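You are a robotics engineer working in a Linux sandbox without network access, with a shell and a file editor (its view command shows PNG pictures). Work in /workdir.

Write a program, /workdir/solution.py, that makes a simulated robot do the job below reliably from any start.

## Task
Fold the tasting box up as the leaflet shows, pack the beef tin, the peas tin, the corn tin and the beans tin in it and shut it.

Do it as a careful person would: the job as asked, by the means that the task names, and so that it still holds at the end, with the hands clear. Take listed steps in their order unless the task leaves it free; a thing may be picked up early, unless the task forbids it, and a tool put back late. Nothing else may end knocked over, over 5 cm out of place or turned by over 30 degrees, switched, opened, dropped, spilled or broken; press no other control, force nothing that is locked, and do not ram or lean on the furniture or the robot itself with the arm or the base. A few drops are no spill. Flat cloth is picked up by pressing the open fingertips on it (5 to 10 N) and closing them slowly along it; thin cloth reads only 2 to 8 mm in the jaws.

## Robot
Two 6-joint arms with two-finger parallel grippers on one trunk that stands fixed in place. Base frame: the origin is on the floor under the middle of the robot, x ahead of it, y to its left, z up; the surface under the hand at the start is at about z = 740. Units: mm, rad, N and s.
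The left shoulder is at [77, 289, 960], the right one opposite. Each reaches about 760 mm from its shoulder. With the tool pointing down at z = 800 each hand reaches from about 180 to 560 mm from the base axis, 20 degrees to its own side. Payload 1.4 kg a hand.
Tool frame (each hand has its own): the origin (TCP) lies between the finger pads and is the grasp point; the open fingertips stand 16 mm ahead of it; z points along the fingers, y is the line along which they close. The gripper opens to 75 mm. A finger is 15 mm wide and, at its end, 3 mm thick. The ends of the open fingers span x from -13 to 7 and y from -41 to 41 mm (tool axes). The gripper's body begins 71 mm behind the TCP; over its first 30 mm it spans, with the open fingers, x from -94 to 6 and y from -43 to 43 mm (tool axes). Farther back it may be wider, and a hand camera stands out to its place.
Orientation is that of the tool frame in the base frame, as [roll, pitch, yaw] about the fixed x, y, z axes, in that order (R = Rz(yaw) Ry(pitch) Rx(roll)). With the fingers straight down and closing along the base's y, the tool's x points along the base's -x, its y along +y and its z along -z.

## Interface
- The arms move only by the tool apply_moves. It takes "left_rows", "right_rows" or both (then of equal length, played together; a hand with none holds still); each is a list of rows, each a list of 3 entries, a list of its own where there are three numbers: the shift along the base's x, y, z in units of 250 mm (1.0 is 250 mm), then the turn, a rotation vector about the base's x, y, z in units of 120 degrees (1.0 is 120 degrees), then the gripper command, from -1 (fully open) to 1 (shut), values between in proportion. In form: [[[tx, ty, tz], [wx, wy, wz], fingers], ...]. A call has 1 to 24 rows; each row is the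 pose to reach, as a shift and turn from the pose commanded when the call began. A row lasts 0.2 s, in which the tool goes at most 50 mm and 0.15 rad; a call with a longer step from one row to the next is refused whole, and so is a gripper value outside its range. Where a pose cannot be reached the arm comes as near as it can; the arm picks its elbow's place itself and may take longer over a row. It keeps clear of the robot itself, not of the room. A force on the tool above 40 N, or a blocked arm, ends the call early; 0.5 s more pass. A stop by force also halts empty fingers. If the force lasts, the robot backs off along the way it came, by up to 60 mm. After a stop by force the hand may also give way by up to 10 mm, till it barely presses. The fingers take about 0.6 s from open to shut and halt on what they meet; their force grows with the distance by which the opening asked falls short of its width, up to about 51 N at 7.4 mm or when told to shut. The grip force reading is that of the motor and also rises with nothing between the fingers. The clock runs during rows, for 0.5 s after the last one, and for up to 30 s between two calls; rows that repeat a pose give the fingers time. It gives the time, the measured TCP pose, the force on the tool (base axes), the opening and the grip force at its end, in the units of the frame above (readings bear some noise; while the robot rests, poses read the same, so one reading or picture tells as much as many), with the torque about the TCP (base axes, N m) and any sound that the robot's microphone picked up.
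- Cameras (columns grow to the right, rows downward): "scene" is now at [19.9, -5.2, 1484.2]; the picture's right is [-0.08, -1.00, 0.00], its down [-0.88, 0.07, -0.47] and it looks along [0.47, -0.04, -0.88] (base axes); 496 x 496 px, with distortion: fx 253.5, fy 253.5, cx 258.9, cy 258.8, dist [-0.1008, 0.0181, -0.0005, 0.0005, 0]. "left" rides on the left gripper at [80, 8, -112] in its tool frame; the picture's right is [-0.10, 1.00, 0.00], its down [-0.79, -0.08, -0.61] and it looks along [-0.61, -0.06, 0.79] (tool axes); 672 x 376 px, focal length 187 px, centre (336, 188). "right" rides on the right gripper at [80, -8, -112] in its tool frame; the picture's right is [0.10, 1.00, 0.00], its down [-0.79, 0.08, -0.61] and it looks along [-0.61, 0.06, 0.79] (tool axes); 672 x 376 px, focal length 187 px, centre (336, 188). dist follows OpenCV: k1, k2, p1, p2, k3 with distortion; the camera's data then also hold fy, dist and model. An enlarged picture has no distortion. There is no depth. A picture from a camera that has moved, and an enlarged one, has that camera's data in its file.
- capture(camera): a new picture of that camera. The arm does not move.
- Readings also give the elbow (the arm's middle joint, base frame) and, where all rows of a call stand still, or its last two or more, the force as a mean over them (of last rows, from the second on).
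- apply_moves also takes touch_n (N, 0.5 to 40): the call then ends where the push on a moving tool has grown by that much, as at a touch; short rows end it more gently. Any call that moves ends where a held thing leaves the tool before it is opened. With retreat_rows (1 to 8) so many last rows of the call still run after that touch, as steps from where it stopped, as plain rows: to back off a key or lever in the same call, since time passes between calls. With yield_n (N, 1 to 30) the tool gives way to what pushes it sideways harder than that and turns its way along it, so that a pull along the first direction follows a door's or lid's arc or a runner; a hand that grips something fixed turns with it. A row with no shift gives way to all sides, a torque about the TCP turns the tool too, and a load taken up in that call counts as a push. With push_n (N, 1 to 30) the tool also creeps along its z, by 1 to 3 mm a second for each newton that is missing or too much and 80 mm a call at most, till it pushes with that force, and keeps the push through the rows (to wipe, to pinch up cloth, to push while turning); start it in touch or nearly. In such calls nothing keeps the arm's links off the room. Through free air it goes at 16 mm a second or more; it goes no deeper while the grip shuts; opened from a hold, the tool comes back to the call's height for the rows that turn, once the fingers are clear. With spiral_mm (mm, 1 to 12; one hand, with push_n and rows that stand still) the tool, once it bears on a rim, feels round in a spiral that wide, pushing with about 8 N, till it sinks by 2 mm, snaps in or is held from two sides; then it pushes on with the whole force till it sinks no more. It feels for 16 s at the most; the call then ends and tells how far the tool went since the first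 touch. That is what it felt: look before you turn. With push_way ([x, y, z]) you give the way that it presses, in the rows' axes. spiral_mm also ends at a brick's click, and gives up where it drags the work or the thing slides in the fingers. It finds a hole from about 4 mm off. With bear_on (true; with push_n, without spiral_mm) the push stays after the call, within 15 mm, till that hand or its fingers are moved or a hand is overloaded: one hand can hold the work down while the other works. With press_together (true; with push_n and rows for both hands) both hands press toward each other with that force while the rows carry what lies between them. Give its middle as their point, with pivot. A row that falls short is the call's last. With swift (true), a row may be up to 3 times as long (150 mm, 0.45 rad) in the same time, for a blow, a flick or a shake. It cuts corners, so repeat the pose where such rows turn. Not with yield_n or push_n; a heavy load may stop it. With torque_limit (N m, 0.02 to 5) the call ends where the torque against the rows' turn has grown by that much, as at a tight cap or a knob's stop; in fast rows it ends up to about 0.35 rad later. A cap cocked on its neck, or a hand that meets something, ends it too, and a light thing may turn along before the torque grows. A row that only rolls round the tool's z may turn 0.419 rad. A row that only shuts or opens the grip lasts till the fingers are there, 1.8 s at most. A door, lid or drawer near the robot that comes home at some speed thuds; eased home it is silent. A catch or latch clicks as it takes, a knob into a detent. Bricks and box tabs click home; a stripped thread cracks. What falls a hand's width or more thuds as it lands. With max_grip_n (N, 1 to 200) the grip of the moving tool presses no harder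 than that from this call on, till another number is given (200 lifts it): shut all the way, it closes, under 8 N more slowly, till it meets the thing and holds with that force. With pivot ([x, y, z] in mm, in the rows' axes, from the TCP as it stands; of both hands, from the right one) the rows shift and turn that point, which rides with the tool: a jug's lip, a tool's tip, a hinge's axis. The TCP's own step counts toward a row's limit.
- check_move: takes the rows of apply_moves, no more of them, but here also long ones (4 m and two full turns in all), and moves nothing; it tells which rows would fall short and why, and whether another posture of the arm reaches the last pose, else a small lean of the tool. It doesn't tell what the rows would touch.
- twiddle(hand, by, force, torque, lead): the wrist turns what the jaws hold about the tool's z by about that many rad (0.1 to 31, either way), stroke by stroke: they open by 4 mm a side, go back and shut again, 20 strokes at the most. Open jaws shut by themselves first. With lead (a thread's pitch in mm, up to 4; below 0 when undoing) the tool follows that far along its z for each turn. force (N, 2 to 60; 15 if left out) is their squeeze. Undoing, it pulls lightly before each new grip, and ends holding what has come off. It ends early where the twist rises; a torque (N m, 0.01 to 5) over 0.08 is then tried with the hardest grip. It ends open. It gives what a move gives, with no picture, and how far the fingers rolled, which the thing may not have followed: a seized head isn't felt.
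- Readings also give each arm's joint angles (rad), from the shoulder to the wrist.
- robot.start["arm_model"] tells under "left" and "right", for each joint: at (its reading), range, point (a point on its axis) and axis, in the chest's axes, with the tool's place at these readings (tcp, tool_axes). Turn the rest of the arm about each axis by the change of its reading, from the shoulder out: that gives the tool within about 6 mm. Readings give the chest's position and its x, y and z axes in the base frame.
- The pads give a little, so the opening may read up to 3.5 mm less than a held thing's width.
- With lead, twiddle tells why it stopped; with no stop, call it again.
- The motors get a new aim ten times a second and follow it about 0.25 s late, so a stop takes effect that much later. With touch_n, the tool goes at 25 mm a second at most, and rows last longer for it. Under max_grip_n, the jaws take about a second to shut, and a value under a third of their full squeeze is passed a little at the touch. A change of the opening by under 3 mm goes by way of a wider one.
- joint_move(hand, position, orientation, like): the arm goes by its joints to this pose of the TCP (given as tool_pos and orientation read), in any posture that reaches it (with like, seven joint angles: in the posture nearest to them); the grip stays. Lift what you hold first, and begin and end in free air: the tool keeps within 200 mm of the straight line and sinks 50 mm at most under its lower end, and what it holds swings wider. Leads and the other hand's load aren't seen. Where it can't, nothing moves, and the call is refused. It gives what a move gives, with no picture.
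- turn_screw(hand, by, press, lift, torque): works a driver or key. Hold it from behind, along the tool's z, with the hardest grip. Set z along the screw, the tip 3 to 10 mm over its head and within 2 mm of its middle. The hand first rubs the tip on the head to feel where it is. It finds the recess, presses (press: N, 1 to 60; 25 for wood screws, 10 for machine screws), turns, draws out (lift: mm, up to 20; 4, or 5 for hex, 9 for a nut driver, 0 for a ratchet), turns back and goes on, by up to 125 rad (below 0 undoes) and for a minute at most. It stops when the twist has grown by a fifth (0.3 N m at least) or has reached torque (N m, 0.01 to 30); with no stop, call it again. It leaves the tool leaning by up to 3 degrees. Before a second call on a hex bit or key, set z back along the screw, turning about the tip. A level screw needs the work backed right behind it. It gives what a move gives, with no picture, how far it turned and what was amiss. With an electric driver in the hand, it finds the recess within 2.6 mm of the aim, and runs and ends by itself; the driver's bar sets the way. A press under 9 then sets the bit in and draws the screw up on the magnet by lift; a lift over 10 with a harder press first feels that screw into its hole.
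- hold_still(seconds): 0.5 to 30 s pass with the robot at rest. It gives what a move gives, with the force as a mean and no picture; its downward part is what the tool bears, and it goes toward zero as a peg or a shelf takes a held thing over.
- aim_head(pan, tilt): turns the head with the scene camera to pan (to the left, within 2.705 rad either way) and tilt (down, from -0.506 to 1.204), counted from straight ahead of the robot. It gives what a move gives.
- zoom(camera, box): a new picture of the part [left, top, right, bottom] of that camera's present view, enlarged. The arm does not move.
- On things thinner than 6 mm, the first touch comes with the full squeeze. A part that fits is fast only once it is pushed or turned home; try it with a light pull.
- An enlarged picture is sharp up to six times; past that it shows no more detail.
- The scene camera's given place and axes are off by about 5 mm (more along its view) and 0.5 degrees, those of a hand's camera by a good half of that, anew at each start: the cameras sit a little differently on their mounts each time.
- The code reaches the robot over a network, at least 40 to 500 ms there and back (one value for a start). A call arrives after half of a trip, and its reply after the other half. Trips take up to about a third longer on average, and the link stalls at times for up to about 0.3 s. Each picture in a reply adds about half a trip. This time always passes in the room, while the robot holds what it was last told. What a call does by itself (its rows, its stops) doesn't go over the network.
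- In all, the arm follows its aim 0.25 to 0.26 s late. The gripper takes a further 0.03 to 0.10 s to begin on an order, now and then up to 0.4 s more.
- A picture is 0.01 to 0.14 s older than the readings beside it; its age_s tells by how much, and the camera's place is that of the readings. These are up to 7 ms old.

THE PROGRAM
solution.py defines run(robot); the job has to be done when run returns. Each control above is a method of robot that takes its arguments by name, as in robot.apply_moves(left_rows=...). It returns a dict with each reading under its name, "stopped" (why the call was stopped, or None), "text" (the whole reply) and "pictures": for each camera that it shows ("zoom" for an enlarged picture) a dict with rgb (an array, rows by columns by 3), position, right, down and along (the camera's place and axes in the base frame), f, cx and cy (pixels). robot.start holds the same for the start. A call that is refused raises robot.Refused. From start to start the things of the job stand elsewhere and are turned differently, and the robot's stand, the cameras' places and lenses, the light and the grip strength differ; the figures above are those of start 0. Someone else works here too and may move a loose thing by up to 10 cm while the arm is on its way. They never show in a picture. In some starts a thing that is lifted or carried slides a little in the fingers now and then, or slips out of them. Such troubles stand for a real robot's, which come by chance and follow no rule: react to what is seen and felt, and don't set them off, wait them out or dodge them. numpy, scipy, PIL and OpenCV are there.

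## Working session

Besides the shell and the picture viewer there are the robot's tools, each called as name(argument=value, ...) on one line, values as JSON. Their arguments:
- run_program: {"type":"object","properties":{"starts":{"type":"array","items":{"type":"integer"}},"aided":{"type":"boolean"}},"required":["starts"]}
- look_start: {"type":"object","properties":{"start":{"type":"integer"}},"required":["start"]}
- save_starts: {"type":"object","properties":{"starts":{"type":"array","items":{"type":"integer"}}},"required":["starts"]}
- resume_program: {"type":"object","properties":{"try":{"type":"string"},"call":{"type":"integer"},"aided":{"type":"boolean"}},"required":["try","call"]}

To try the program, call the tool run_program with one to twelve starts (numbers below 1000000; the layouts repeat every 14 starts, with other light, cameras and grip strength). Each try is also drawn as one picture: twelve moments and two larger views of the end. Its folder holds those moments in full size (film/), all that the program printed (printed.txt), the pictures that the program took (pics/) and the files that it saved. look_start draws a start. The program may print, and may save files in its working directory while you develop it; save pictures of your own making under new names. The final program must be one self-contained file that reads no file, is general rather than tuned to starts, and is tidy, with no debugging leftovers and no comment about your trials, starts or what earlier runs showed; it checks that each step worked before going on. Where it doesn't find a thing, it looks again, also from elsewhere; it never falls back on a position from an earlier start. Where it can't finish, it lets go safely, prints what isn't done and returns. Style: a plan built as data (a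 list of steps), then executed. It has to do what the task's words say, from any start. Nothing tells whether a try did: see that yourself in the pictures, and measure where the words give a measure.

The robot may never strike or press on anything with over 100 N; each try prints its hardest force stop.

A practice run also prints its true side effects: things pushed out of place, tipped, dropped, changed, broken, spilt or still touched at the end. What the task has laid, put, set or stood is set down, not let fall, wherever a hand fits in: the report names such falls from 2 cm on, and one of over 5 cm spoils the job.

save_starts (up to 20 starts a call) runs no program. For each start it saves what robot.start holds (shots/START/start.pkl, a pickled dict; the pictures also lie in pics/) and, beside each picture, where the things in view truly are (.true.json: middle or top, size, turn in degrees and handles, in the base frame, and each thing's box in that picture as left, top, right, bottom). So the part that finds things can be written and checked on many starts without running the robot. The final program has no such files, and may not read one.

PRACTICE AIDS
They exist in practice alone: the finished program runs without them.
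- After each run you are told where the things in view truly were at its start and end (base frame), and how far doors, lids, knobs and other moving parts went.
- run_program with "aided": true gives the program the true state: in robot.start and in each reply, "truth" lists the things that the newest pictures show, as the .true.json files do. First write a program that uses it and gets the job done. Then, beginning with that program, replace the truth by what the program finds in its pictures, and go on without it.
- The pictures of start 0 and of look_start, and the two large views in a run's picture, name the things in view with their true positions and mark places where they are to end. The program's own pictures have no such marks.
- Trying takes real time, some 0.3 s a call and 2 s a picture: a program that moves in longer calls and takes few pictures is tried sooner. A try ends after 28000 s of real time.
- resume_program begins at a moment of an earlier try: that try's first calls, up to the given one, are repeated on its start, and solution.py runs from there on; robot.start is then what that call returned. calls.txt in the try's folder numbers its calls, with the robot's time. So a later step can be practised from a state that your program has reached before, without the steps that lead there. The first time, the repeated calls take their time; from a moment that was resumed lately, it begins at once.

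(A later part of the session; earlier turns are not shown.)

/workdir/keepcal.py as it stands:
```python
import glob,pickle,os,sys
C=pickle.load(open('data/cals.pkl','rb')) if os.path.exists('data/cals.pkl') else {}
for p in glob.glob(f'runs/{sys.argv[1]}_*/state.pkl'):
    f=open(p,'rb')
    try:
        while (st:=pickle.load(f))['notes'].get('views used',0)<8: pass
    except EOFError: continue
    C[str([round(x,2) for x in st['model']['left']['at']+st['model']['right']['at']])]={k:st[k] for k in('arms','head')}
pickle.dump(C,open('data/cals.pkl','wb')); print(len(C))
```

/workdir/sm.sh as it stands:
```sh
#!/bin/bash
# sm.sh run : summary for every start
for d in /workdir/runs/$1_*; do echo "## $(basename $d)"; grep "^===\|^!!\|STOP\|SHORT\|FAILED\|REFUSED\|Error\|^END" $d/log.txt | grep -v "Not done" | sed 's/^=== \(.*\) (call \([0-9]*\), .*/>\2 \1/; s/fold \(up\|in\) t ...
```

```bash
cd /workdir; ls; python3 keepcal.py 071; ./sm.sh 071 | head -150
```

```text
__pycache__
an1.py
an2.py
an3.py
an4.py
an5.py
an6.py
an7.py
an8.py
c1.py
c2.py
cal10.py
cal_016_start10.pkl
cal_016_start5.pkl
chk.py
data
e1.py
e10.py
e11.py
e12.py
e13.py
e14.py
e15.py
e16.py
e17.py
e18.py
e19.py
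e2.py
e20.py
e21.py
e22.py
e3.py
e4.py
e5.py
e6.py
e7.py
e8.py
e9.py
ed.py
geo.py
keepcal.py
kin.py
last.sh
lg.sh
lib.py
lib2.py
mk.py
mk.sh
mkcal.py
model.py
mont.py
off.py
outl.py
p1.py
p2.py
p3.py
pics
plot.py
r1.py
r2.py
r3.py
rect.py
runs
s1.py
shots
sm.sh
solution.py
src
st.py
st2.py
st3.py
st4.py
st5.py
start0
t1.py
t10.py
t11.py
t12.py
t13.py
t14.py
t15.py
t16.py
t17.py
t18.py
t19.py
t2.py
t3.py
t4.py
t5.py
top.py
v1.py
v2.py
x1.py
x2.py
x3.py
x4.py
12
## 071_start0
>6 take the bearings of the hands;>113 right side;>302 left side;>378 right front ear;>400 right back ear;>428 left front ear;>450 left back ear;>478 raise the front wall;>546 roll the inner wall down into its slots;>546 raise the front wall;>635 fold the lid's right wing;>743 fold the lid's left wing;[800] loosen:1115 r LW=1 box[369,-53,10] STOP stopped in row 8 (right hand): the arm was blocked; the commanded pose is ;!! fold the lid's left wing: stopped in row 8 (right hand): the arm was blocked; the commanded pose is now the measured ;[806] park:438 l STOP stopped in row 15 (right hand): the arm was blocked; the commanded pose is now the measured one;!! while withdrawing: stopped in row 15 (right hand): the arm was blocked; the commanded pose is now the measured one;[874] touch_down:1088 r STOP stopped in row 5 (right hand): the arm was blocked; the commanded pose is now the measured ;!! fold the lid's left wing: stopped in row 5 (right hand): the arm was blocked; the commanded pose is now the measured ;[880] park:438 l STOP stopped in row 15 (right hand): the arm was blocked; the commanded pose is now the measured one;!! while withdrawing: stopped in row 15 (right hand): the arm was blocked; the commanded pose is now the measured one;[916] park:438 l STOP stopped in row 17 (right hand): the arm was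 blocked; the commanded pose is now the measured one;!! fold the lid's left wing: stopped in row 17 (right hand): the arm was blocked; the commanded pose is now the measured;EN

## 071_start1
>6 take the bearings of the hands;>113 right side;>335 left side;>409 right front ear;>431 right back ear;>459 left front ear;>481 left back ear;>509 raise the front wall;>577 roll the inner wall down into its slots;>577 raise the front wall;[639] roll_front:1308 r WT=71 IW=104 box[400,-14,1] STOP stopped in row 2 (right hand): the held thing left the tool; th;>670 fold the lid's right wing;>772 fold the lid's left wing;>880 raise the back wall;>918 fold the tuck flap;>918 raise the back wall;>966 pack the beef tin;>1007 pack the peas tin;>1050 pack the corn tin;>1092 pack the beans tin;>1134 shut the lid;>1134 fold the tuck flap;!! shut the lid: the lid has slipped off the finger;>1163 fold the tuck flap;!! shut the lid: the lid has slipped off the finger;>1203 fold the tuck flap;>1203 raise the back wall;END call 1323, 2222 s real {'RFE': 90, 'RS': 89, 'RBE': 89, 'LFE': 90, 'LS': 91, 'FW': 90, 'WT': 81, 'IW': 98, 'LBE': 86;

## 071_start11
>6 take the bearings of the hands;>113 right side;>300 left side;>372 right front ear;>394 right back ear;>422 left front ear;>444 left back ear;>472 raise the front wall;[495] loosen_fro:1213 l RFE=67 RS=85 box[397,11,-1] SHORT left hand would fall short: row 2 (row 2: the arm would meet t;!! raise the front wall: a hand did not get where it was sent;!! raise the front wall: a hand did not get where it was sent;>611 roll the inner wall down into its slots;>611 raise the front wall;[655] roll_front:1297 l LS=88 STOP stopped in row 1 (right hand): the held thing left the tool; the commanded pose is no;>718 fold the lid's right wing;>812 fold the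 lid's left wing;>890 raise the back wall;>930 fold the tuck flap;>930 raise the back wall;>978 pack the beef tin;>1023 pack the peas tin;[1038] pack_tin:1461 l peas[328,299,0] STOP stopped in row 13 (left hand): the held thing left the tool; the commanded p;!! pack the peas tin: stopped in row 13 (left hand): the held thing left the tool; the commanded pose is now the measure;>1086 pack the corn tin;>1130 pack the beans tin;>1170 shut the lid;>1170 fold the tuck flap;!! shut the lid: the lid has slipped off the finger;>1207 fold the tuck flap;!! shut the lid: the lid has slipped off the finger;>1244 fold the tuck flap;!! shut the lid: the lid has slipped off the finger;END call 1279, 2079 s real {'LFE': 90, 'LS': 89, 'LBE': 90, 'RFE': 90, 'RS': 89, 'FW': 89, 'BW': 42, 'LW': 96, 'WT': 86,;

## 071_start12
>6 take the bearings of the hands;>112 right side;>358 left side;>432 right front ear;>454 right back ear;>482 left front ear;>504 left back ear;>560 raise the front wall;[564] hold_down:1079 l SHORT left hand would fall short: row 3, 4 (row 3: the arm would meet the robot's body; short by ;[583] loosen_fro:1213 l box[392,-2,-9] SHORT left hand would fall short: row 1, 2, 3, 4, 5, 6 (row 1: the arm would meet;!! raise the front wall: a hand did not get where it was sent;[589] withdraw:1611 l SHORT left hand would fall short: row 1, 2, 3 (row 1: the arm would meet the robot's body; short b;!! while withdrawing: a hand did not get where it was sent;[591] withdraw:1611 l SHORT left hand would fall short: row 1, 2, 3 (row 1: the arm would meet the robot's body; short b;!! while withdrawing: a hand did not get where it was sent;[593] withdraw:1611 l SHORT left hand would fall short: row 1, 2, 3 (row 1: the arm would meet the robot's body; short b;!! while withdrawing: a hand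 did not get where it was sent;[600] tin_pictur:890 l SHORT left hand would fall short: row 1 (row 1: the arm would meet the robot's body; short by 34.;!! raise the front wall: a hand did not get where it was sent;[602] withdraw:1611 l SHORT left hand would fall short: row 1, 2, 3 (row 1: the arm would meet the robot's body; short b;!! while withdrawing: a hand did not get where it was sent;[604] withdraw:1611 l SHORT left hand would fall short: row 1, 2, 3 (row 1: the arm would meet the robot's body; short b;!

## 071_start13
>6 take the bearings of the hands;>113 right side;>296 left side;>372 right front ear;>394 right back ear;>422 left front ear;>444 left back ear;[459] fold_back_:1191 l LBE=172 STOP stopped in row 5 (left hand): the held thing left the tool; the commanded pose is n;>474 raise the front wall;[497] loosen_fro:1213 l SHORT left hand would fall short: row 1, 2, 3, 4, 5, 6 (row 1: the arm would meet the robot's bo;!! raise the front wall: a hand did not get where it was sent;>593 roll the inner wall down into its slots;>593 raise the front wall;[633] roll_front:1293 r IW=57 FW=88 RFE=91 STOP stopped in row 2 (right hand): the held thing left the tool; the command;[675] roll_front:1308 r STOP stopped in row 2 (right hand): the held thing left the tool; the commanded pose is now the ;>704 fold the lid's right wing;>800 fold the lid's left wing;>886 raise the back wall;>924 fold the tuck flap;>924 raise the back wall;>970 pack the beef tin;>1011 pack the peas tin;>1052 pack the corn tin;!! pack the corn tin: the tin has come down on something;>1142 pack the beans tin;>1184 shut the lid;>1184 fold the tuck flap;!! shut the lid: the lid has slipped off the finger;>1216 fold the tuck flap;!! shut the lid: a hand did not get where it was sent;>1228 fold the tuck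 flap;!! shut the lid: the lid has slipped off the finger;END call 1269, 2404 s real {'LFE': 90, 'LS': 90, 'IW': 90, 'WT': 89, 'FW': 89, 'LBE': 90, 'RFE': 90, 'BW': 40, 'RS': 92,;

## 071_start2
>6 take the bearings of the hands;>112 right side;>325 left side;>399 right front ear;>421 right back ear;>449 left front ear;>471 left back ear;>499 raise the front wall;>567 roll the inner wall down into its slots;>567 raise the front wall;>658 fold the lid's right wing;>762 fold the lid's left wing;>840 raise the back wall;>878 fold the tuck flap;>878 raise the back wall;>924 pack the beef tin;>965 pack the peas tin;>1008 pack the corn tin;>1048 pack the beans tin;>1090 shut the lid;>1090 fold the tuck flap;!! shut the lid: the lid has slipped off the finger;>1129 fold the tuck flap;!! shut the lid: the lid has slipped off the finger;>1162 fold the tuck flap;!! shut the lid: the lid has slipped off the finger;END call 1211, 1966 s real {'LFE': 90, 'LS': 89, 'LBE': 90, 'RFE': 90, 'FW': 89, 'WT': 88, 'IW': 91, 'BW': 43, 'LW': 95,;

## 071_start3
>6 take the bearings of the hands;>113 right side;>333 left side;>407 right front ear;>429 right back ear;[444] fold_back_:1191 r RBE=167 STOP stopped in row 4 (right hand): the held thing left the tool; the commanded pose is ;>459 left front ear;>481 left back ear;>509 raise the front wall;>577 roll the inner wall down into its slots;>577 raise the front wall;[595] roll_front:1282 r SHORT right hand would fall short: row 5 (row 5: the arm would meet the robot's body; short by 1;!! roll the inner wall down into its slots: a hand did not get where it was sent;>612 raise the front wall;[628] roll_front:1282 r SHORT right hand would fall short: row 5 (row 5: the arm would meet the robot's body; short by 1;!! roll the inner wall down into its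 slots: a hand did not get where it was sent;>645 raise the front wall;[663] roll_front:1282 r SHORT right hand would fall short: row 5 (row 5: the arm would meet the robot's body; short by 9;!! roll the inner wall down into its slots: a hand did not get where it was sent;END call 680, 1354 s real {'LFE': 70, 'LS': 71, 'LBE': 95, 'IW': 1, 'WT': 1, 'FW': 42, 'RFE': 71, 'RS': 74, 'BW': 0, 'LW;

## 071_start4
>6 take the bearings of the hands;>113 right side;!! right side: the finger has found nothing to press on;>373 left side;>447 right front ear;>469 right back ear;[484] fold_back_:1191 r RS=91 RBE=172 box[409,-8,-6] STOP stopped in row 5 (right hand): the held thing left the tool; t;>499 left front ear;>521 left back ear;>549 raise the front wall;>617 roll the inner wall down into its slots;>617 raise the front wall;[633] roll_front:1282 r SHORT right hand would fall short: row 5 (row 5: the arm would meet the robot's body; short by 1;!! roll the inner wall down into its slots: a hand did not get where it was sent;>650 raise the front wall;[668] roll_front:1282 r SHORT right hand would fall short: row 5 (row 5: the arm would meet the robot's body; short by 1;!! roll the inner wall down into its slots: a hand did not get where it was sent;>685 raise the front wall;[703] roll_front:1282 r SHORT right hand would fall short: row 5 (row 5: the arm would meet the robot's body; short by 8;!! roll the inner wall down into its slots: a hand did not get where it was sent;END call 720, 1235 s real {'RS': 73, 'RBE': 95, 'RFE': 69, 'RW': 1, 'LFE': 68, 'IW': 1, 'WT': 1, 'FW': 42, 'LS': 70, 'LB;

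## 071_start6
>6 take the bearings of the hands;>113 right side;>413 left side;>485 right front ear;>507 right back ear;[522] fold_back_:1191 r RS=90 RBE=172 box[399,3,7] STOP stopped in row 5 (right hand): the held thing left the tool; the;>537 left front ear;>559 left back ear;>587 raise the front wall;[606] loosen_fro:1210 r RFE=80 FW=42 box[378,-3,5] SHORT right hand would fall short: row 10, 11 (row 10: the arm would ;[610] loosen_fro:1213 l SHORT left hand would fall short: row 1, 2, 3, 4, 5, 6 (row 1: the arm would meet the robot's bo;[616] park:438 l SHORT left hand would fall short: row 1, 2, 3, 4 (row 1: the arm would meet the robot's body; short by ;!! raise the front wall: a hand did not get where it was sent;[620] withdraw:1611 l SHORT left hand would fall short: row 1, 2, 3 (row 1: the arm would meet the robot's body; short b;!! while withdrawing: a hand did not get where it was sent;[622] withdraw:1611 l SHORT left hand would fall short: row 1, 2, 3 (row 1: the arm would meet the robot's body; short b;!! while withdrawing: a hand did not get where it was sent;[624] withdraw:1611 l SHORT left hand would fall short: row 1, 2, 3 (row 1: the arm would meet the robot's body; short b;!! while withdrawing: a hand did not get where it was sent;!! raise the front wall: a hand did not get where it was sent;[629] withdraw:1611 l SHORT left hand would fall short: row 1, 2, 3 (row 1: the arm would meet the robot's body; short b;!! while withdrawing: a hand did not get where it was sent;[

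## 071_start7
>6 take the bearings of the hands;>113 right side;>319 left side;>393 right front ear;>415 right back ear;>443 left front ear;>465 left back ear;>493 raise the front wall;>561 roll the inner wall down into its slots;>561 raise the front wall;[627] roll_front:1308 r FW=90 WT=70 IW=108 box[402,5,4] STOP stopped in row 2 (right hand): the held thing left the tool;>656 fold the lid's right wing;>752 fold the lid's left wing;>1008 raise the back wall;>1048 fold the tuck flap;>1048 raise the back wall;>1114 pack the beef tin;>1155 pack the peas tin;>1198 pack the corn tin;>1240 pack the beans tin;>1282 shut the lid;>1282 fold the tuck flap;!! shut the lid: the lid has slipped off the finger;>1309 fold the tuck flap;!! shut the lid: the lid has slipped off the finger;>1364 fold the tuck flap;[1412] shut_lid:1526 r box[358,2,5] peas[328,39,3] corn[396,-33,3] beans[335,-39,3] SHORT right hand would fall short: r;[1414] shut_lid:1526 r SHORT right hand would fall short: row 1, 2 (row 1: the arm would meet the other arm; short by 4.;[1416] shut_lid:1526 r SHORT right hand would fall short: row 1, 2 (row 1: the arm would meet the other arm; short by 4.;[1418] shut_lid:1526 r SHORT right hand would fall short: row 1, 2, 3, 4 (row 1: the arm would meet the other arm; short;[1420] shut_lid:1526 r beef[391,42,3] SHORT right hand would fall short: row 1, 2, 3 (row 1: the arm would meet the othe;[1422] shut_lid:1526 r TK=127 SHORT right hand would fall short: row 1, 2, 3 (row 1: the arm would 

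## 071_start8
>6 take the bearings of the hands;>113 right side;>357 left side;>435 right front ear;>457 right back ear;[472] fold_back_:1191 r RBE=172 box[447,0,-4] STOP stopped in row 5 (right hand): the held thing left the tool; the comm;>487 left front ear;>509 left back ear;>537 raise the front wall;>605 roll the inner wall down into its slots;>605 raise the front wall;>696 fold the lid's right wing;>794 fold the lid's left wing;>880 raise the back wall;>920 fold the tuck flap;>920 raise the back wall;>968 pack the beef tin;>1027 pack the peas tin;>1070 pack the corn tin;!! pack the corn tin: the tin has come down on something;>1164 pack the beans tin;>1206 shut the lid;>1206 fold the tuck flap;!! shut the lid: the lid has slipped off the finger;>1243 fold the tuck flap;!! shut the lid: the lid has slipped off the finger;>1280 fold the tuck flap;[1381] SEE FAILED [423.0,4.5,13.3] d[66.0,19.5,-0.7] mis4.8 BW=90/43 LID=13/29 TK=80/66 LW=105/100 RBE=98/89 76s;!! shut the lid: the box is not seen in the shape it should have;END call 1381, 2360 s real {'LFE': 90, 'IW': 91, 'WT': 88, 'FW': 89, 'LS': 90, 'RBE': 89, 'LBE': 89, 'BW': 43, 'RFE': 90;

## 071_start9
>6 take the bearings of the hands;>113 right side;>326 left side;>402 right front ear;>424 right back ear;>452 left front ear;>474 left back ear;>502 raise the front wall;>572 roll the inner wall down into its slots;>572 raise the front wall;!! roll the inner wall down into its slots: the finger has missed the front flap;>638 raise the front wall;!! roll the inner wall down into its slots: the finger has missed the front flap;>685 raise the front wall;!! roll the inner wall down into its slots: the finger has missed the front flap;END call 732, 1315 s real {'LFE': 77, 'LS': 82, 'LBE': 92, 'IW': 1, 'WT': 1, 'FW': 39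, 'BW': 0, 'RS': 69, 'RFE': 68, 'LW;
```

```bash
cd /workdir; cat src/a_geometry.py src/b_motion.py
```

```text
"""Fold the tasting box, pack the four tins in it and shut it.

Lengths are in mm and angles in degrees unless a name or comment says otherwise.
Box frame: u to the right, v from the front wall to the lid, w up from the table,
with the origin under the middle of the box's floor. Moves are written for the
right hand and mirrored in u for the left.
"""
from collections import namedtuple

import cv2
import numpy as np
from scipy.optimize import least_squares
from scipy.spatial.transform import Rotation, Slerp

HANDS = ("left", "right")
SIGN = {"left": -1, "right": 1}
OTHER = {"left": "right", "right": "left"}
TABLE = 740.0
UP = np.array([0.0, 0.0, 1.0])


class Hitch(Exception):
    """An action did not go as meant; the hands withdraw and the step is looked at again."""


# ---------------------------------------------------------------- geometry

def sin(angle):
    return np.sin(np.radians(angle))


def cos(angle):
    return np.cos(np.radians(angle))


def norm(vector):
    return float(np.linalg.norm(vector))


def unit(vector):
    return np.asarray(vector, float) / norm(vector)


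def spin(axis, radians):
    """Rotation matrix about a unit axis."""
    x, y, z = axis
    k = np.array([[0, -z, y], [z, 0, -x], [-y, x, 0]])
    return np.eye(3) + np.sin(radians) * k + (1 - np.cos(radians)) * k @ k


def yawed(angle):
    return spin(UP, np.radians(angle))


def rotvec(matrix):
    return Rotation.from_matrix(matrix).as_rotvec()


def matrix_of(vector):
    return Rotation.from_rotvec(vector).as_matrix()


def tool_axes(along, spine):
    """Tool axes with z along the fingers and x, the camera's side, as near `spine` as can be."""
    z = unit(along)
    x = unit(spine - z * np.dot(spine, z))
    return np.column_stack([x, np.cross(z, x), z])


def pointing(lean=0, tilt=0):
    """Fingers down, turned by `lean` toward the box's middle and by `tilt` toward +v."""
    return np.array([-sin(lean), cos(lean) * sin(tilt), -cos(lean) * cos(tilt)])


def compass(angle):
    """A level direction in the box frame: 0 is +v, 180 is -v and 270 is +u."""
    return np.array([-sin(angle), cos(angle), 0.0])


NEAR, OUTWARD = compass(180), compass(270)


class Way(namedtuple("Way", "point axes gap finger", defaults=(0.0, 0))):
    """A pose of a hand in the base frame, with the jaws `gap` apart. `point` is the tip of
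    the finger on the tool's +y or -y side (finger 1 or -1), or the middle between the tips."""

    @property
    def tip(self):
        return self.point - self.axes[:, 1] * self.finger * self.gap / 2

    def moved(self, shift):
        return self._replace(point=self.point + shift)

    def raised(self, height):
        return self.moved(UP * height)

    def backed(self, distance):
        return self.moved(-distance * self.axes[:, 2])

    def opened(self, gap):
        return Way(self.tip, self.axes, gap)


# ---------------------------------------------------------------- the box and the tins

CARD = 3.0
Panel = namedtuple("Panel", "parent crease outward outline")


def mirrored(half):
    return half + [(-u, v) for u, v in half[::-1]]


def blank_panels():
    """Each panel of the flat blank: its parent, a point on its crease, the way it
    lies from there and its outline, anticlockwise."""
    panels = {
        "floor": Panel(None, (0, 0), (0, 1), mirrored([(86.5, -74), (86.5, 74)])),
        "front wall": Panel("floor", (0, -74), (0, -1), mirrored([(87, -121), (87, -74)])),
        "wall top": Panel("front wall", (0, -121), (0, -1), mirrored([(83, -127.6), (83, -121)])),
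        "inner wall": Panel("wall top", (0, -127.6), (0, -1),
                            mirrored([(62, -173.5), (80, -171.5), (83, -127.6)])),
        "back wall": Panel("floor", (0, 74), (0, 1), mirrored([(86, 74), (86, 121)])),
        "lid": Panel("back wall", (0, 121), (0, 1), mirrored([(82, 121), (82, 257)])),
        "tuck": Panel("lid", (0, 257), (0, 1), mirrored([(76, 257), (65, 296)])),
    }
    for hand, s in SIGN.items():
        side = hand + " side"
        for name, parent, (u, v), (du, dv), outline in (
            ("side", "floor", (86.5, 0), (1, 0), [(86.5, -71), (133.5, -71), (133.5, 71), (86.5, 71)]),
            ("front ear", side, (110, -70.7), (0, -1),
             [(89, -129.5), (121, -129.5), (131.5, -110), (131.5, -70.7), (89, -70.7)]),
            ("back ear", side, (110, 70.7), (0, 1),
             [(89, 70.7), (131.5, 70.7), (131.5, 104.5), (121, 124), (89, 124)]),
            ("wing", "lid", (82, 190), (1, 0),
             [(82, 126), (89, 126), (97, 130), (105, 139), (113, 152), (120, 167), (120, 236), (82, 250)]),
        ):
            panels[f"{hand} {name}"] = Panel(parent, (s * u, v), (s * du, dv),
                                             [(s * a, b) for a, b in outline][::s])
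    return panels


PANELS = blank_panels()
TRAY = {"front wall": 90, "wall top": 90, "inner wall": 90,
        **{f"{hand} {part}": 90 for hand in HANDS for part in ("side", "front ear")}}
SHUT = {"back wall": 89, "lid": 91, "tuck": 88}
BLANK_OUTLINE = np.array(mirrored([
    (30, -171.5), (32, -174.5), (62, -174.5), (64, -171.5), (80, -171.5), (83, -122), (87, -122),
    (89, -129.5), (121, -129.5), (131.5, -110), (131.5, -71), (133.5, -71), (133.5, 71), (131.5, 71),
    (131.5, 104.5), (121, 124), (89, 124), (89, 126), (97, 130), (105, 139), (113, 152), (120, 167),
    (120, 236), (82, 250), (82, 257), (76, 257), (65, 296)]))


class Box:
    """Where the box lies (yaw 0: its lid away from the robot) and how far each crease is folded."""

    def __init__(self, x, y, yaw, angles=None):
        self.pose = np.array([x, y, yaw], float)
        self.angles = dict(angles or dict.fromkeys(list(PANELS)[1:], 0.0))
        self.origin = np.array([x, y, TABLE])
        self.axes = yawed(yaw - 90)

    def __getitem__(self, crease):
        return self.angles[crease]

    def vector(self, hand, vector):
        return self.axes @ np.multiply(vector, (SIGN[hand], 1, 1))

    def local(self, hand, point):
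        return self.axes.T @ (point - self.origin) * (SIGN[hand], 1, 1)

    def way(self, hand, point, along, spine, gap=0.0, finger=None):
        """A Way from box coordinates; `finger` is the direction in which the working finger lies."""
        axes = tool_axes(self.vector(hand, along), self.vector(hand, spine))
        side = 0 if finger is None else int(np.sign(axes[:, 1] @ self.vector(hand, finger)))
        return Way(self.origin + self.vector(hand, point), axes, gap, side)

    def slabs(self):
        """Each panel's outline in the base frame, on its lower and on its upper face."""
        frames, slabs = {None: (self.axes, self.origin)}, {}
        for name, (parent, crease, (du, dv), outline) in PANELS.items():
            fold = spin((dv, -du, 0), np.radians(self.angles.get(name, 0)))
            hinge = np.array([*crease, CARD / 2])
            axes, origin = frames[parent]
            axes, origin = frames[name] = axes @ fold, origin + axes @ (hinge - fold @ hinge)
            lower = origin + np.array(outline) @ axes[:, :2].T
            slabs[name] = np.array([lower, lower + CARD * axes[:, 2]])
        return slabs


def on_lid(wall, lid, along, off=0):
    """(v, w) of a point `along` the lid from its crease and `off` its inner face."""
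    slope = wall + lid
    return (74 + 47 * cos(wall) + along * cos(slope) - off * sin(slope),
            CARD / 2 + 47 * sin(wall) + along * sin(slope) + off * cos(slope))


TIN = np.array([66.0, 52.0, 20.0])
TIN_TOP, TIN_LABEL = np.array([64.0, 50.0, 20.0]), np.array([54.0, 32.0, 20.0])
TIN_CORNERS = np.array([(a, b, c) for c in (-1, 1) for a, b in ((-1, -1), (1, -1), (1, 1), (-1, 1))]) / 2
# Colours as (log red/green, log blue/green), counted from the white table top.
TIN_COLOURS = {"beef tin": (0.75, -0.05), "peas tin": (-0.42, -0.33),
               "corn tin": (0.19, -0.95), "beans tin": (-0.35, 0.38)}
CARD_COLOUR = np.array([0.16, -0.26])
Tin = namedtuple("Tin", "centre axes")


# ---------------------------------------------------------------- the arms

JOINTS = [0, 1, 3, 4, 5, 6]
TIP = 16.0
STROKE = 75.0
FULL_GRIP = 200
DOWN = [0, 0, -1]


class Arm:
    """One arm's kinematics. `offsets` (rad), `shift` and `stretch` turn its joint readings into its
    true pose, and `mount` is how its camera truly sits (shift and rotation vector in the tool frame)."""

    def __init__(self, model, chest):
        self.rest = np.array(model["at"])[JOINTS]
        self.limits = np.array(model["range"])[JOINTS].T + [[0.07], [-0.07]]
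        self.limits[0, 2] += 0.2
        self.points = np.array(model["point"])[JOINTS] + chest
        self.directions = [unit(axis) for axis in np.array(model["axis"])[JOINTS]]
        self.axes = Rotation.from_matrix(np.transpose(model["tool_axes"])).as_matrix()
        self.tip = np.array(model["tcp"]) + chest + TIP * self.axes[:, 2]
        self.adopt(np.zeros(16))

    def adopt(self, errors):
        self.offsets, self.shift, self.stretch, self.mount = np.split(errors, [6, 9, 10])

    def forward(self, joints, aside=0.0):
        """Place, axes and Jacobian of the point `aside` from the tip along the tool's y."""
        turn, shift, points, directions = np.eye(3), np.zeros(3), [], []
        for point, direction, angle in zip(self.points, self.directions, joints - self.rest):
            points.append(turn @ point + shift)
            directions.append(turn @ direction)
            step = spin(directions[-1], angle)
            turn, shift = step @ turn, points[-1] + step @ (shift - points[-1])
        tip = turn @ (self.tip + aside * self.axes[:, 1]) + shift
        jacobian = np.vstack([np.cross(directions, tip - np.array(points)).T, np.transpose(directions)])
        return tip, turn @ self.axes, jacobian

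    def truly(self, joints, aside=0.0):
        tip, axes, jacobian = self.forward(joints + self.offsets, aside)
        return tip + self.shift + self.stretch * (tip - (400, 0, TABLE)), axes, jacobian

    def inverse(self, way, joints):
        """Joint readings that bring the way's point there, with the tool turned off the way's
        axes by no more than the reach demands; also what is left of the distance and turn."""
        weights = np.array([1, 1, 1, 20, 20, 20])
        for _ in range(60):
            point, axes, jacobian = self.truly(joints, way.finger * way.gap / 2)
            error = np.r_[way.point - point, rotvec(way.axes @ axes.T)] * weights
            jacobian = jacobian * weights[:, None]
            for _ in range(2):
                step = np.linalg.solve(jacobian.T @ jacobian + 10 * np.eye(6), jacobian.T @ error)
                jacobian[:, np.where(step < 0, joints <= self.limits[0], joints >= self.limits[1])] = 0
            if norm(step) < 2e-4:
                break
            joints = np.clip(joints + step * min(1, 0.3 / np.abs(step).max()), *self.limits)
        return joints, norm(error)

    def posture(self, way):
        seeds = [np.array([0.6, 0.7, 1.6, 0.6, 1.57, roll]) for roll in (-1.2, 1.2)]
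        return min((self.inverse(way, seed) for seed in seeds), key=lambda found: found[1])

    def reachable(self, way):
        """The way itself, or the same point with the least turned tool that gets there."""
        joints, _ = self.posture(way)
        return Way(*self.truly(joints)[:2], way.gap), joints

    def corrected(self, way, joints, sign):
        """A read pose as it truly is (sign 1), or a true pose as it will read (sign -1)."""
        pair = self.forward(joints), self.truly(joints)
        (tip0, axes0, _), (tip1, axes1, _) = pair[::sign]
        return Way(way.tip + tip1 - tip0, axes1 @ axes0.T @ way.axes, way.gap)


class Hands:
    """Moves the fingertips along Ways and keeps track of what each arm was last told."""

    def __init__(self, robot):
        self.robot, self.reply, self.heard = robot, robot.start, []
        chest = np.array(robot.start["chest position"])
        self.arms = {hand: Arm(robot.start["arm_model"][hand], chest) for hand in HANDS}
        self.told, self.aim = {}, {}
        for hand in HANDS:
            self.rebase(hand, min(STROKE, self.reply[hand + "_opening"]))

    def call(self, control, **arguments):
        try:
            reply = getattr(self.robot, control)(**arguments)
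        except self.robot.Refused as refusal:
            raise Hitch(f"{control} was refused: {refusal}") from refusal
        if "left_tool_pos" in reply:
            self.reply = reply
        if reply.get("heard"):
            self.heard.append(reply["heard"])
        return reply

    def joints(self, hand):
        return np.array(self.reply[hand + "_joint angles"])[JOINTS]

    def reading(self, hand):
        axes = Rotation.from_euler("xyz", self.reply[hand + "_orientation"]).as_matrix()
        return Way(self.reply[hand + "_tool_pos"] + TIP * axes[:, 2], axes, self.reply[hand + "_opening"])

    def actual(self, hand):
        return self.arms[hand].corrected(self.reading(hand), self.joints(hand), 1)

    def fingertip(self, hand, way):
        """Where the way's working finger, or the middle between the tips, has got to."""
        now = self.actual(hand)
        return now.point + now.axes[:, 1] * way.finger * now.gap / 2

    def lag(self, hand):
        return self.actual(hand).point - self.aim[hand].point

    def rebase(self, hand, gap=None):
        """Count further moves from where the hand is, after a call that moved its command."""
        gap = self.aim[hand].gap if gap is None else gap
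        self.told[hand] = self.reading(hand).opened(gap)
        self.aim[hand] = self.actual(hand).opened(gap)

    def anchor(self, hand):
        """In free air: give the arm its aim anew, as an absolute pose."""
        told = self.told[hand]
        try:
            self.call("joint_move", hand=hand, position=told.backed(TIP).point.tolist(),
                      orientation=Rotation.from_matrix(told.axes).as_euler("xyz").tolist())
        except Hitch:
            aim = self.aim[hand]
            self.rebase(hand)
            self.go(hand, aim, rest=1)

    def rows(self, hand, ways, step):
        """The ways cut into rows, each as a pair: the true pose and the pose to tell the arm."""
        arm, rows = self.arms[hand], []
        start, joints = self.aim[hand], arm.posture(self.aim[hand])[0]
        for way in ways:
            end, end_joints = arm.reachable(way)
            turns = [start.axes, end.axes]
            if norm(rotvec(end.axes @ start.axes.T)) > 1:
                turns[1:1] = [arm.truly(q)[1] for q in np.linspace(joints, end_joints, 13)[1:-1]]
            sweep = max(norm(rotvec(b @ a.T)) for a, b in zip(turns, turns[1:])) * (len(turns) - 1)
            count = max(1, int(np.ceil(max(norm(end.point - start.point) / step, sweep / 0.12) - 1e-3)))
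            turning = Slerp(np.linspace(0, 1, len(turns)), Rotation.from_matrix(turns))
            for share in np.linspace(0, 1, count + 1)[1:]:
                row = Way(start.point + share * (end.point - start.point), turning(share).as_matrix(),
                          start.gap + share * (end.gap - start.gap))
                joints, _ = arm.inverse(row, joints)
                row = Way(*arm.truly(joints)[:2], row.gap)
                rows.append((row, arm.corrected(row, joints, -1)))
            start = end
        return rows

    def row_of(self, hand, told):
        start = self.told[hand]
        return [((told.backed(TIP).point - start.backed(TIP).point) / 250).tolist(),
                (rotvec(told.axes @ start.axes.T) / np.radians(120)).tolist(),
                float(np.clip(1 - 2 * told.gap / STROKE, -1, 1))]

    def in_reach(self, hand, ways):
        arm = self.arms[hand]
        rows = [self.row_of(hand, arm.corrected(*arm.reachable(way), -1)) for way in ways]
        return hand + " hand would fall short" not in self.call("check_move", **{hand + "_rows": rows})

    def go(self, hand, ways, **options):
        self.move({hand: [ways] if isinstance(ways, Way) else ways}, **options)

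    def move(self, ways, step=36, rest=0, slack=35, carrying=False, **options):
        """Take each hand through its ways, `step` a row, and stand for `rest` rows at the end.
        A hand that ends more than `slack` off its aim has been held up."""
        rows = {hand: self.rows(hand, path, step) for hand, path in ways.items()}
        count = max(map(len, rows.values())) + rest
        rows = {hand: part + part[-1:] * (count - len(part)) for hand, part in rows.items()}
        for first in range(0, count, 24):
            parts = {hand: part[first:first + 24] for hand, part in rows.items()}
            stop = self.call("apply_moves", **options, **{
                hand + "_rows": [self.row_of(hand, told) for _, told in part] for hand, part in parts.items()
            })["stopped"]
            for hand, part in parts.items():
                self.aim[hand], self.told[hand] = part[-1]
            if not stop and all(norm(self.lag(hand)) < slack for hand in ways):
                continue
            for hand in ways:
                self.rebase(hand)
            if carrying or "held thing left" not in (stop or ""):
                raise Hitch(stop or "a hand did not get where it was sent")
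            reached = first + int(stop.split("row ")[1].split()[0]) - 1
            remaining = {hand: [aim for aim, _ in part[reached:]] for hand, part in rows.items()}
            return self.move(remaining, step=min(40, 1.3 * step), slack=slack, **options)

    def settle(self, hand, way, sag=(0, 0, 0), **options):
        """Go to the way and make up for the sag; gives the shift of the aim that this took."""
        shift = np.array(sag, float)
        for attempt in range(3):
            self.go(hand, way.moved(shift), rest=1, **options)
            miss = way.point - self.fingertip(hand, way)
            if np.abs(miss).max() < 1.5 or attempt == 2:
                return shift
            shift = shift + 0.8 * miss

    def approach(self, hand, way, clearance=150, **options):
        """Cross at `clearance` over the table and come straight down to the way."""
        height, here = TABLE + clearance, self.aim[hand]
        above = [pose.raised(height - pose.point[2]) for pose in (here, way) if pose.point[2] < height - 10]
        self.go(hand, above + [way], rest=1, **options)

    def press(self, hand, force, **options):
        """Creep down from just above something till the fingers push on it and sink no more."""
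        for _ in range(4):
            height = self.reading(hand).point[2]
            self.go(hand, self.aim[hand], rest=3 if force > 10 else 8, slack=90, push_n=force, push_way=DOWN, **options)
            self.rebase(hand)
            if force > 10 or height - self.reading(hand).point[2] < 5:
                return

    def grip(self, hand, gap, force=FULL_GRIP):
        self.go(hand, self.aim[hand].opened(gap), rest=3, max_grip_n=force)

    def lift(self, hand, height):
        self.go(hand, self.aim[hand].raised(height))
        self.anchor(hand)

    def park(self, hands=HANDS):
        """Up and out to the sides, where the arms hide nothing from the head."""
        ways = {}
        for hand in hands:
            here = self.aim[hand]
            home = Way(np.array([250, -SIGN[hand] * 430, TABLE + 180]), tool_axes(DOWN, (-1, 0, 0)), here.gap)
            if norm(here.point - home.point) > 5:
                ways[hand] = [here.raised(max(0, TABLE + 140 - here.point[2])), home]
        if ways:
            self.move(ways, max_grip_n=FULL_GRIP)
        for hand in ways:
            self.anchor(hand)
```

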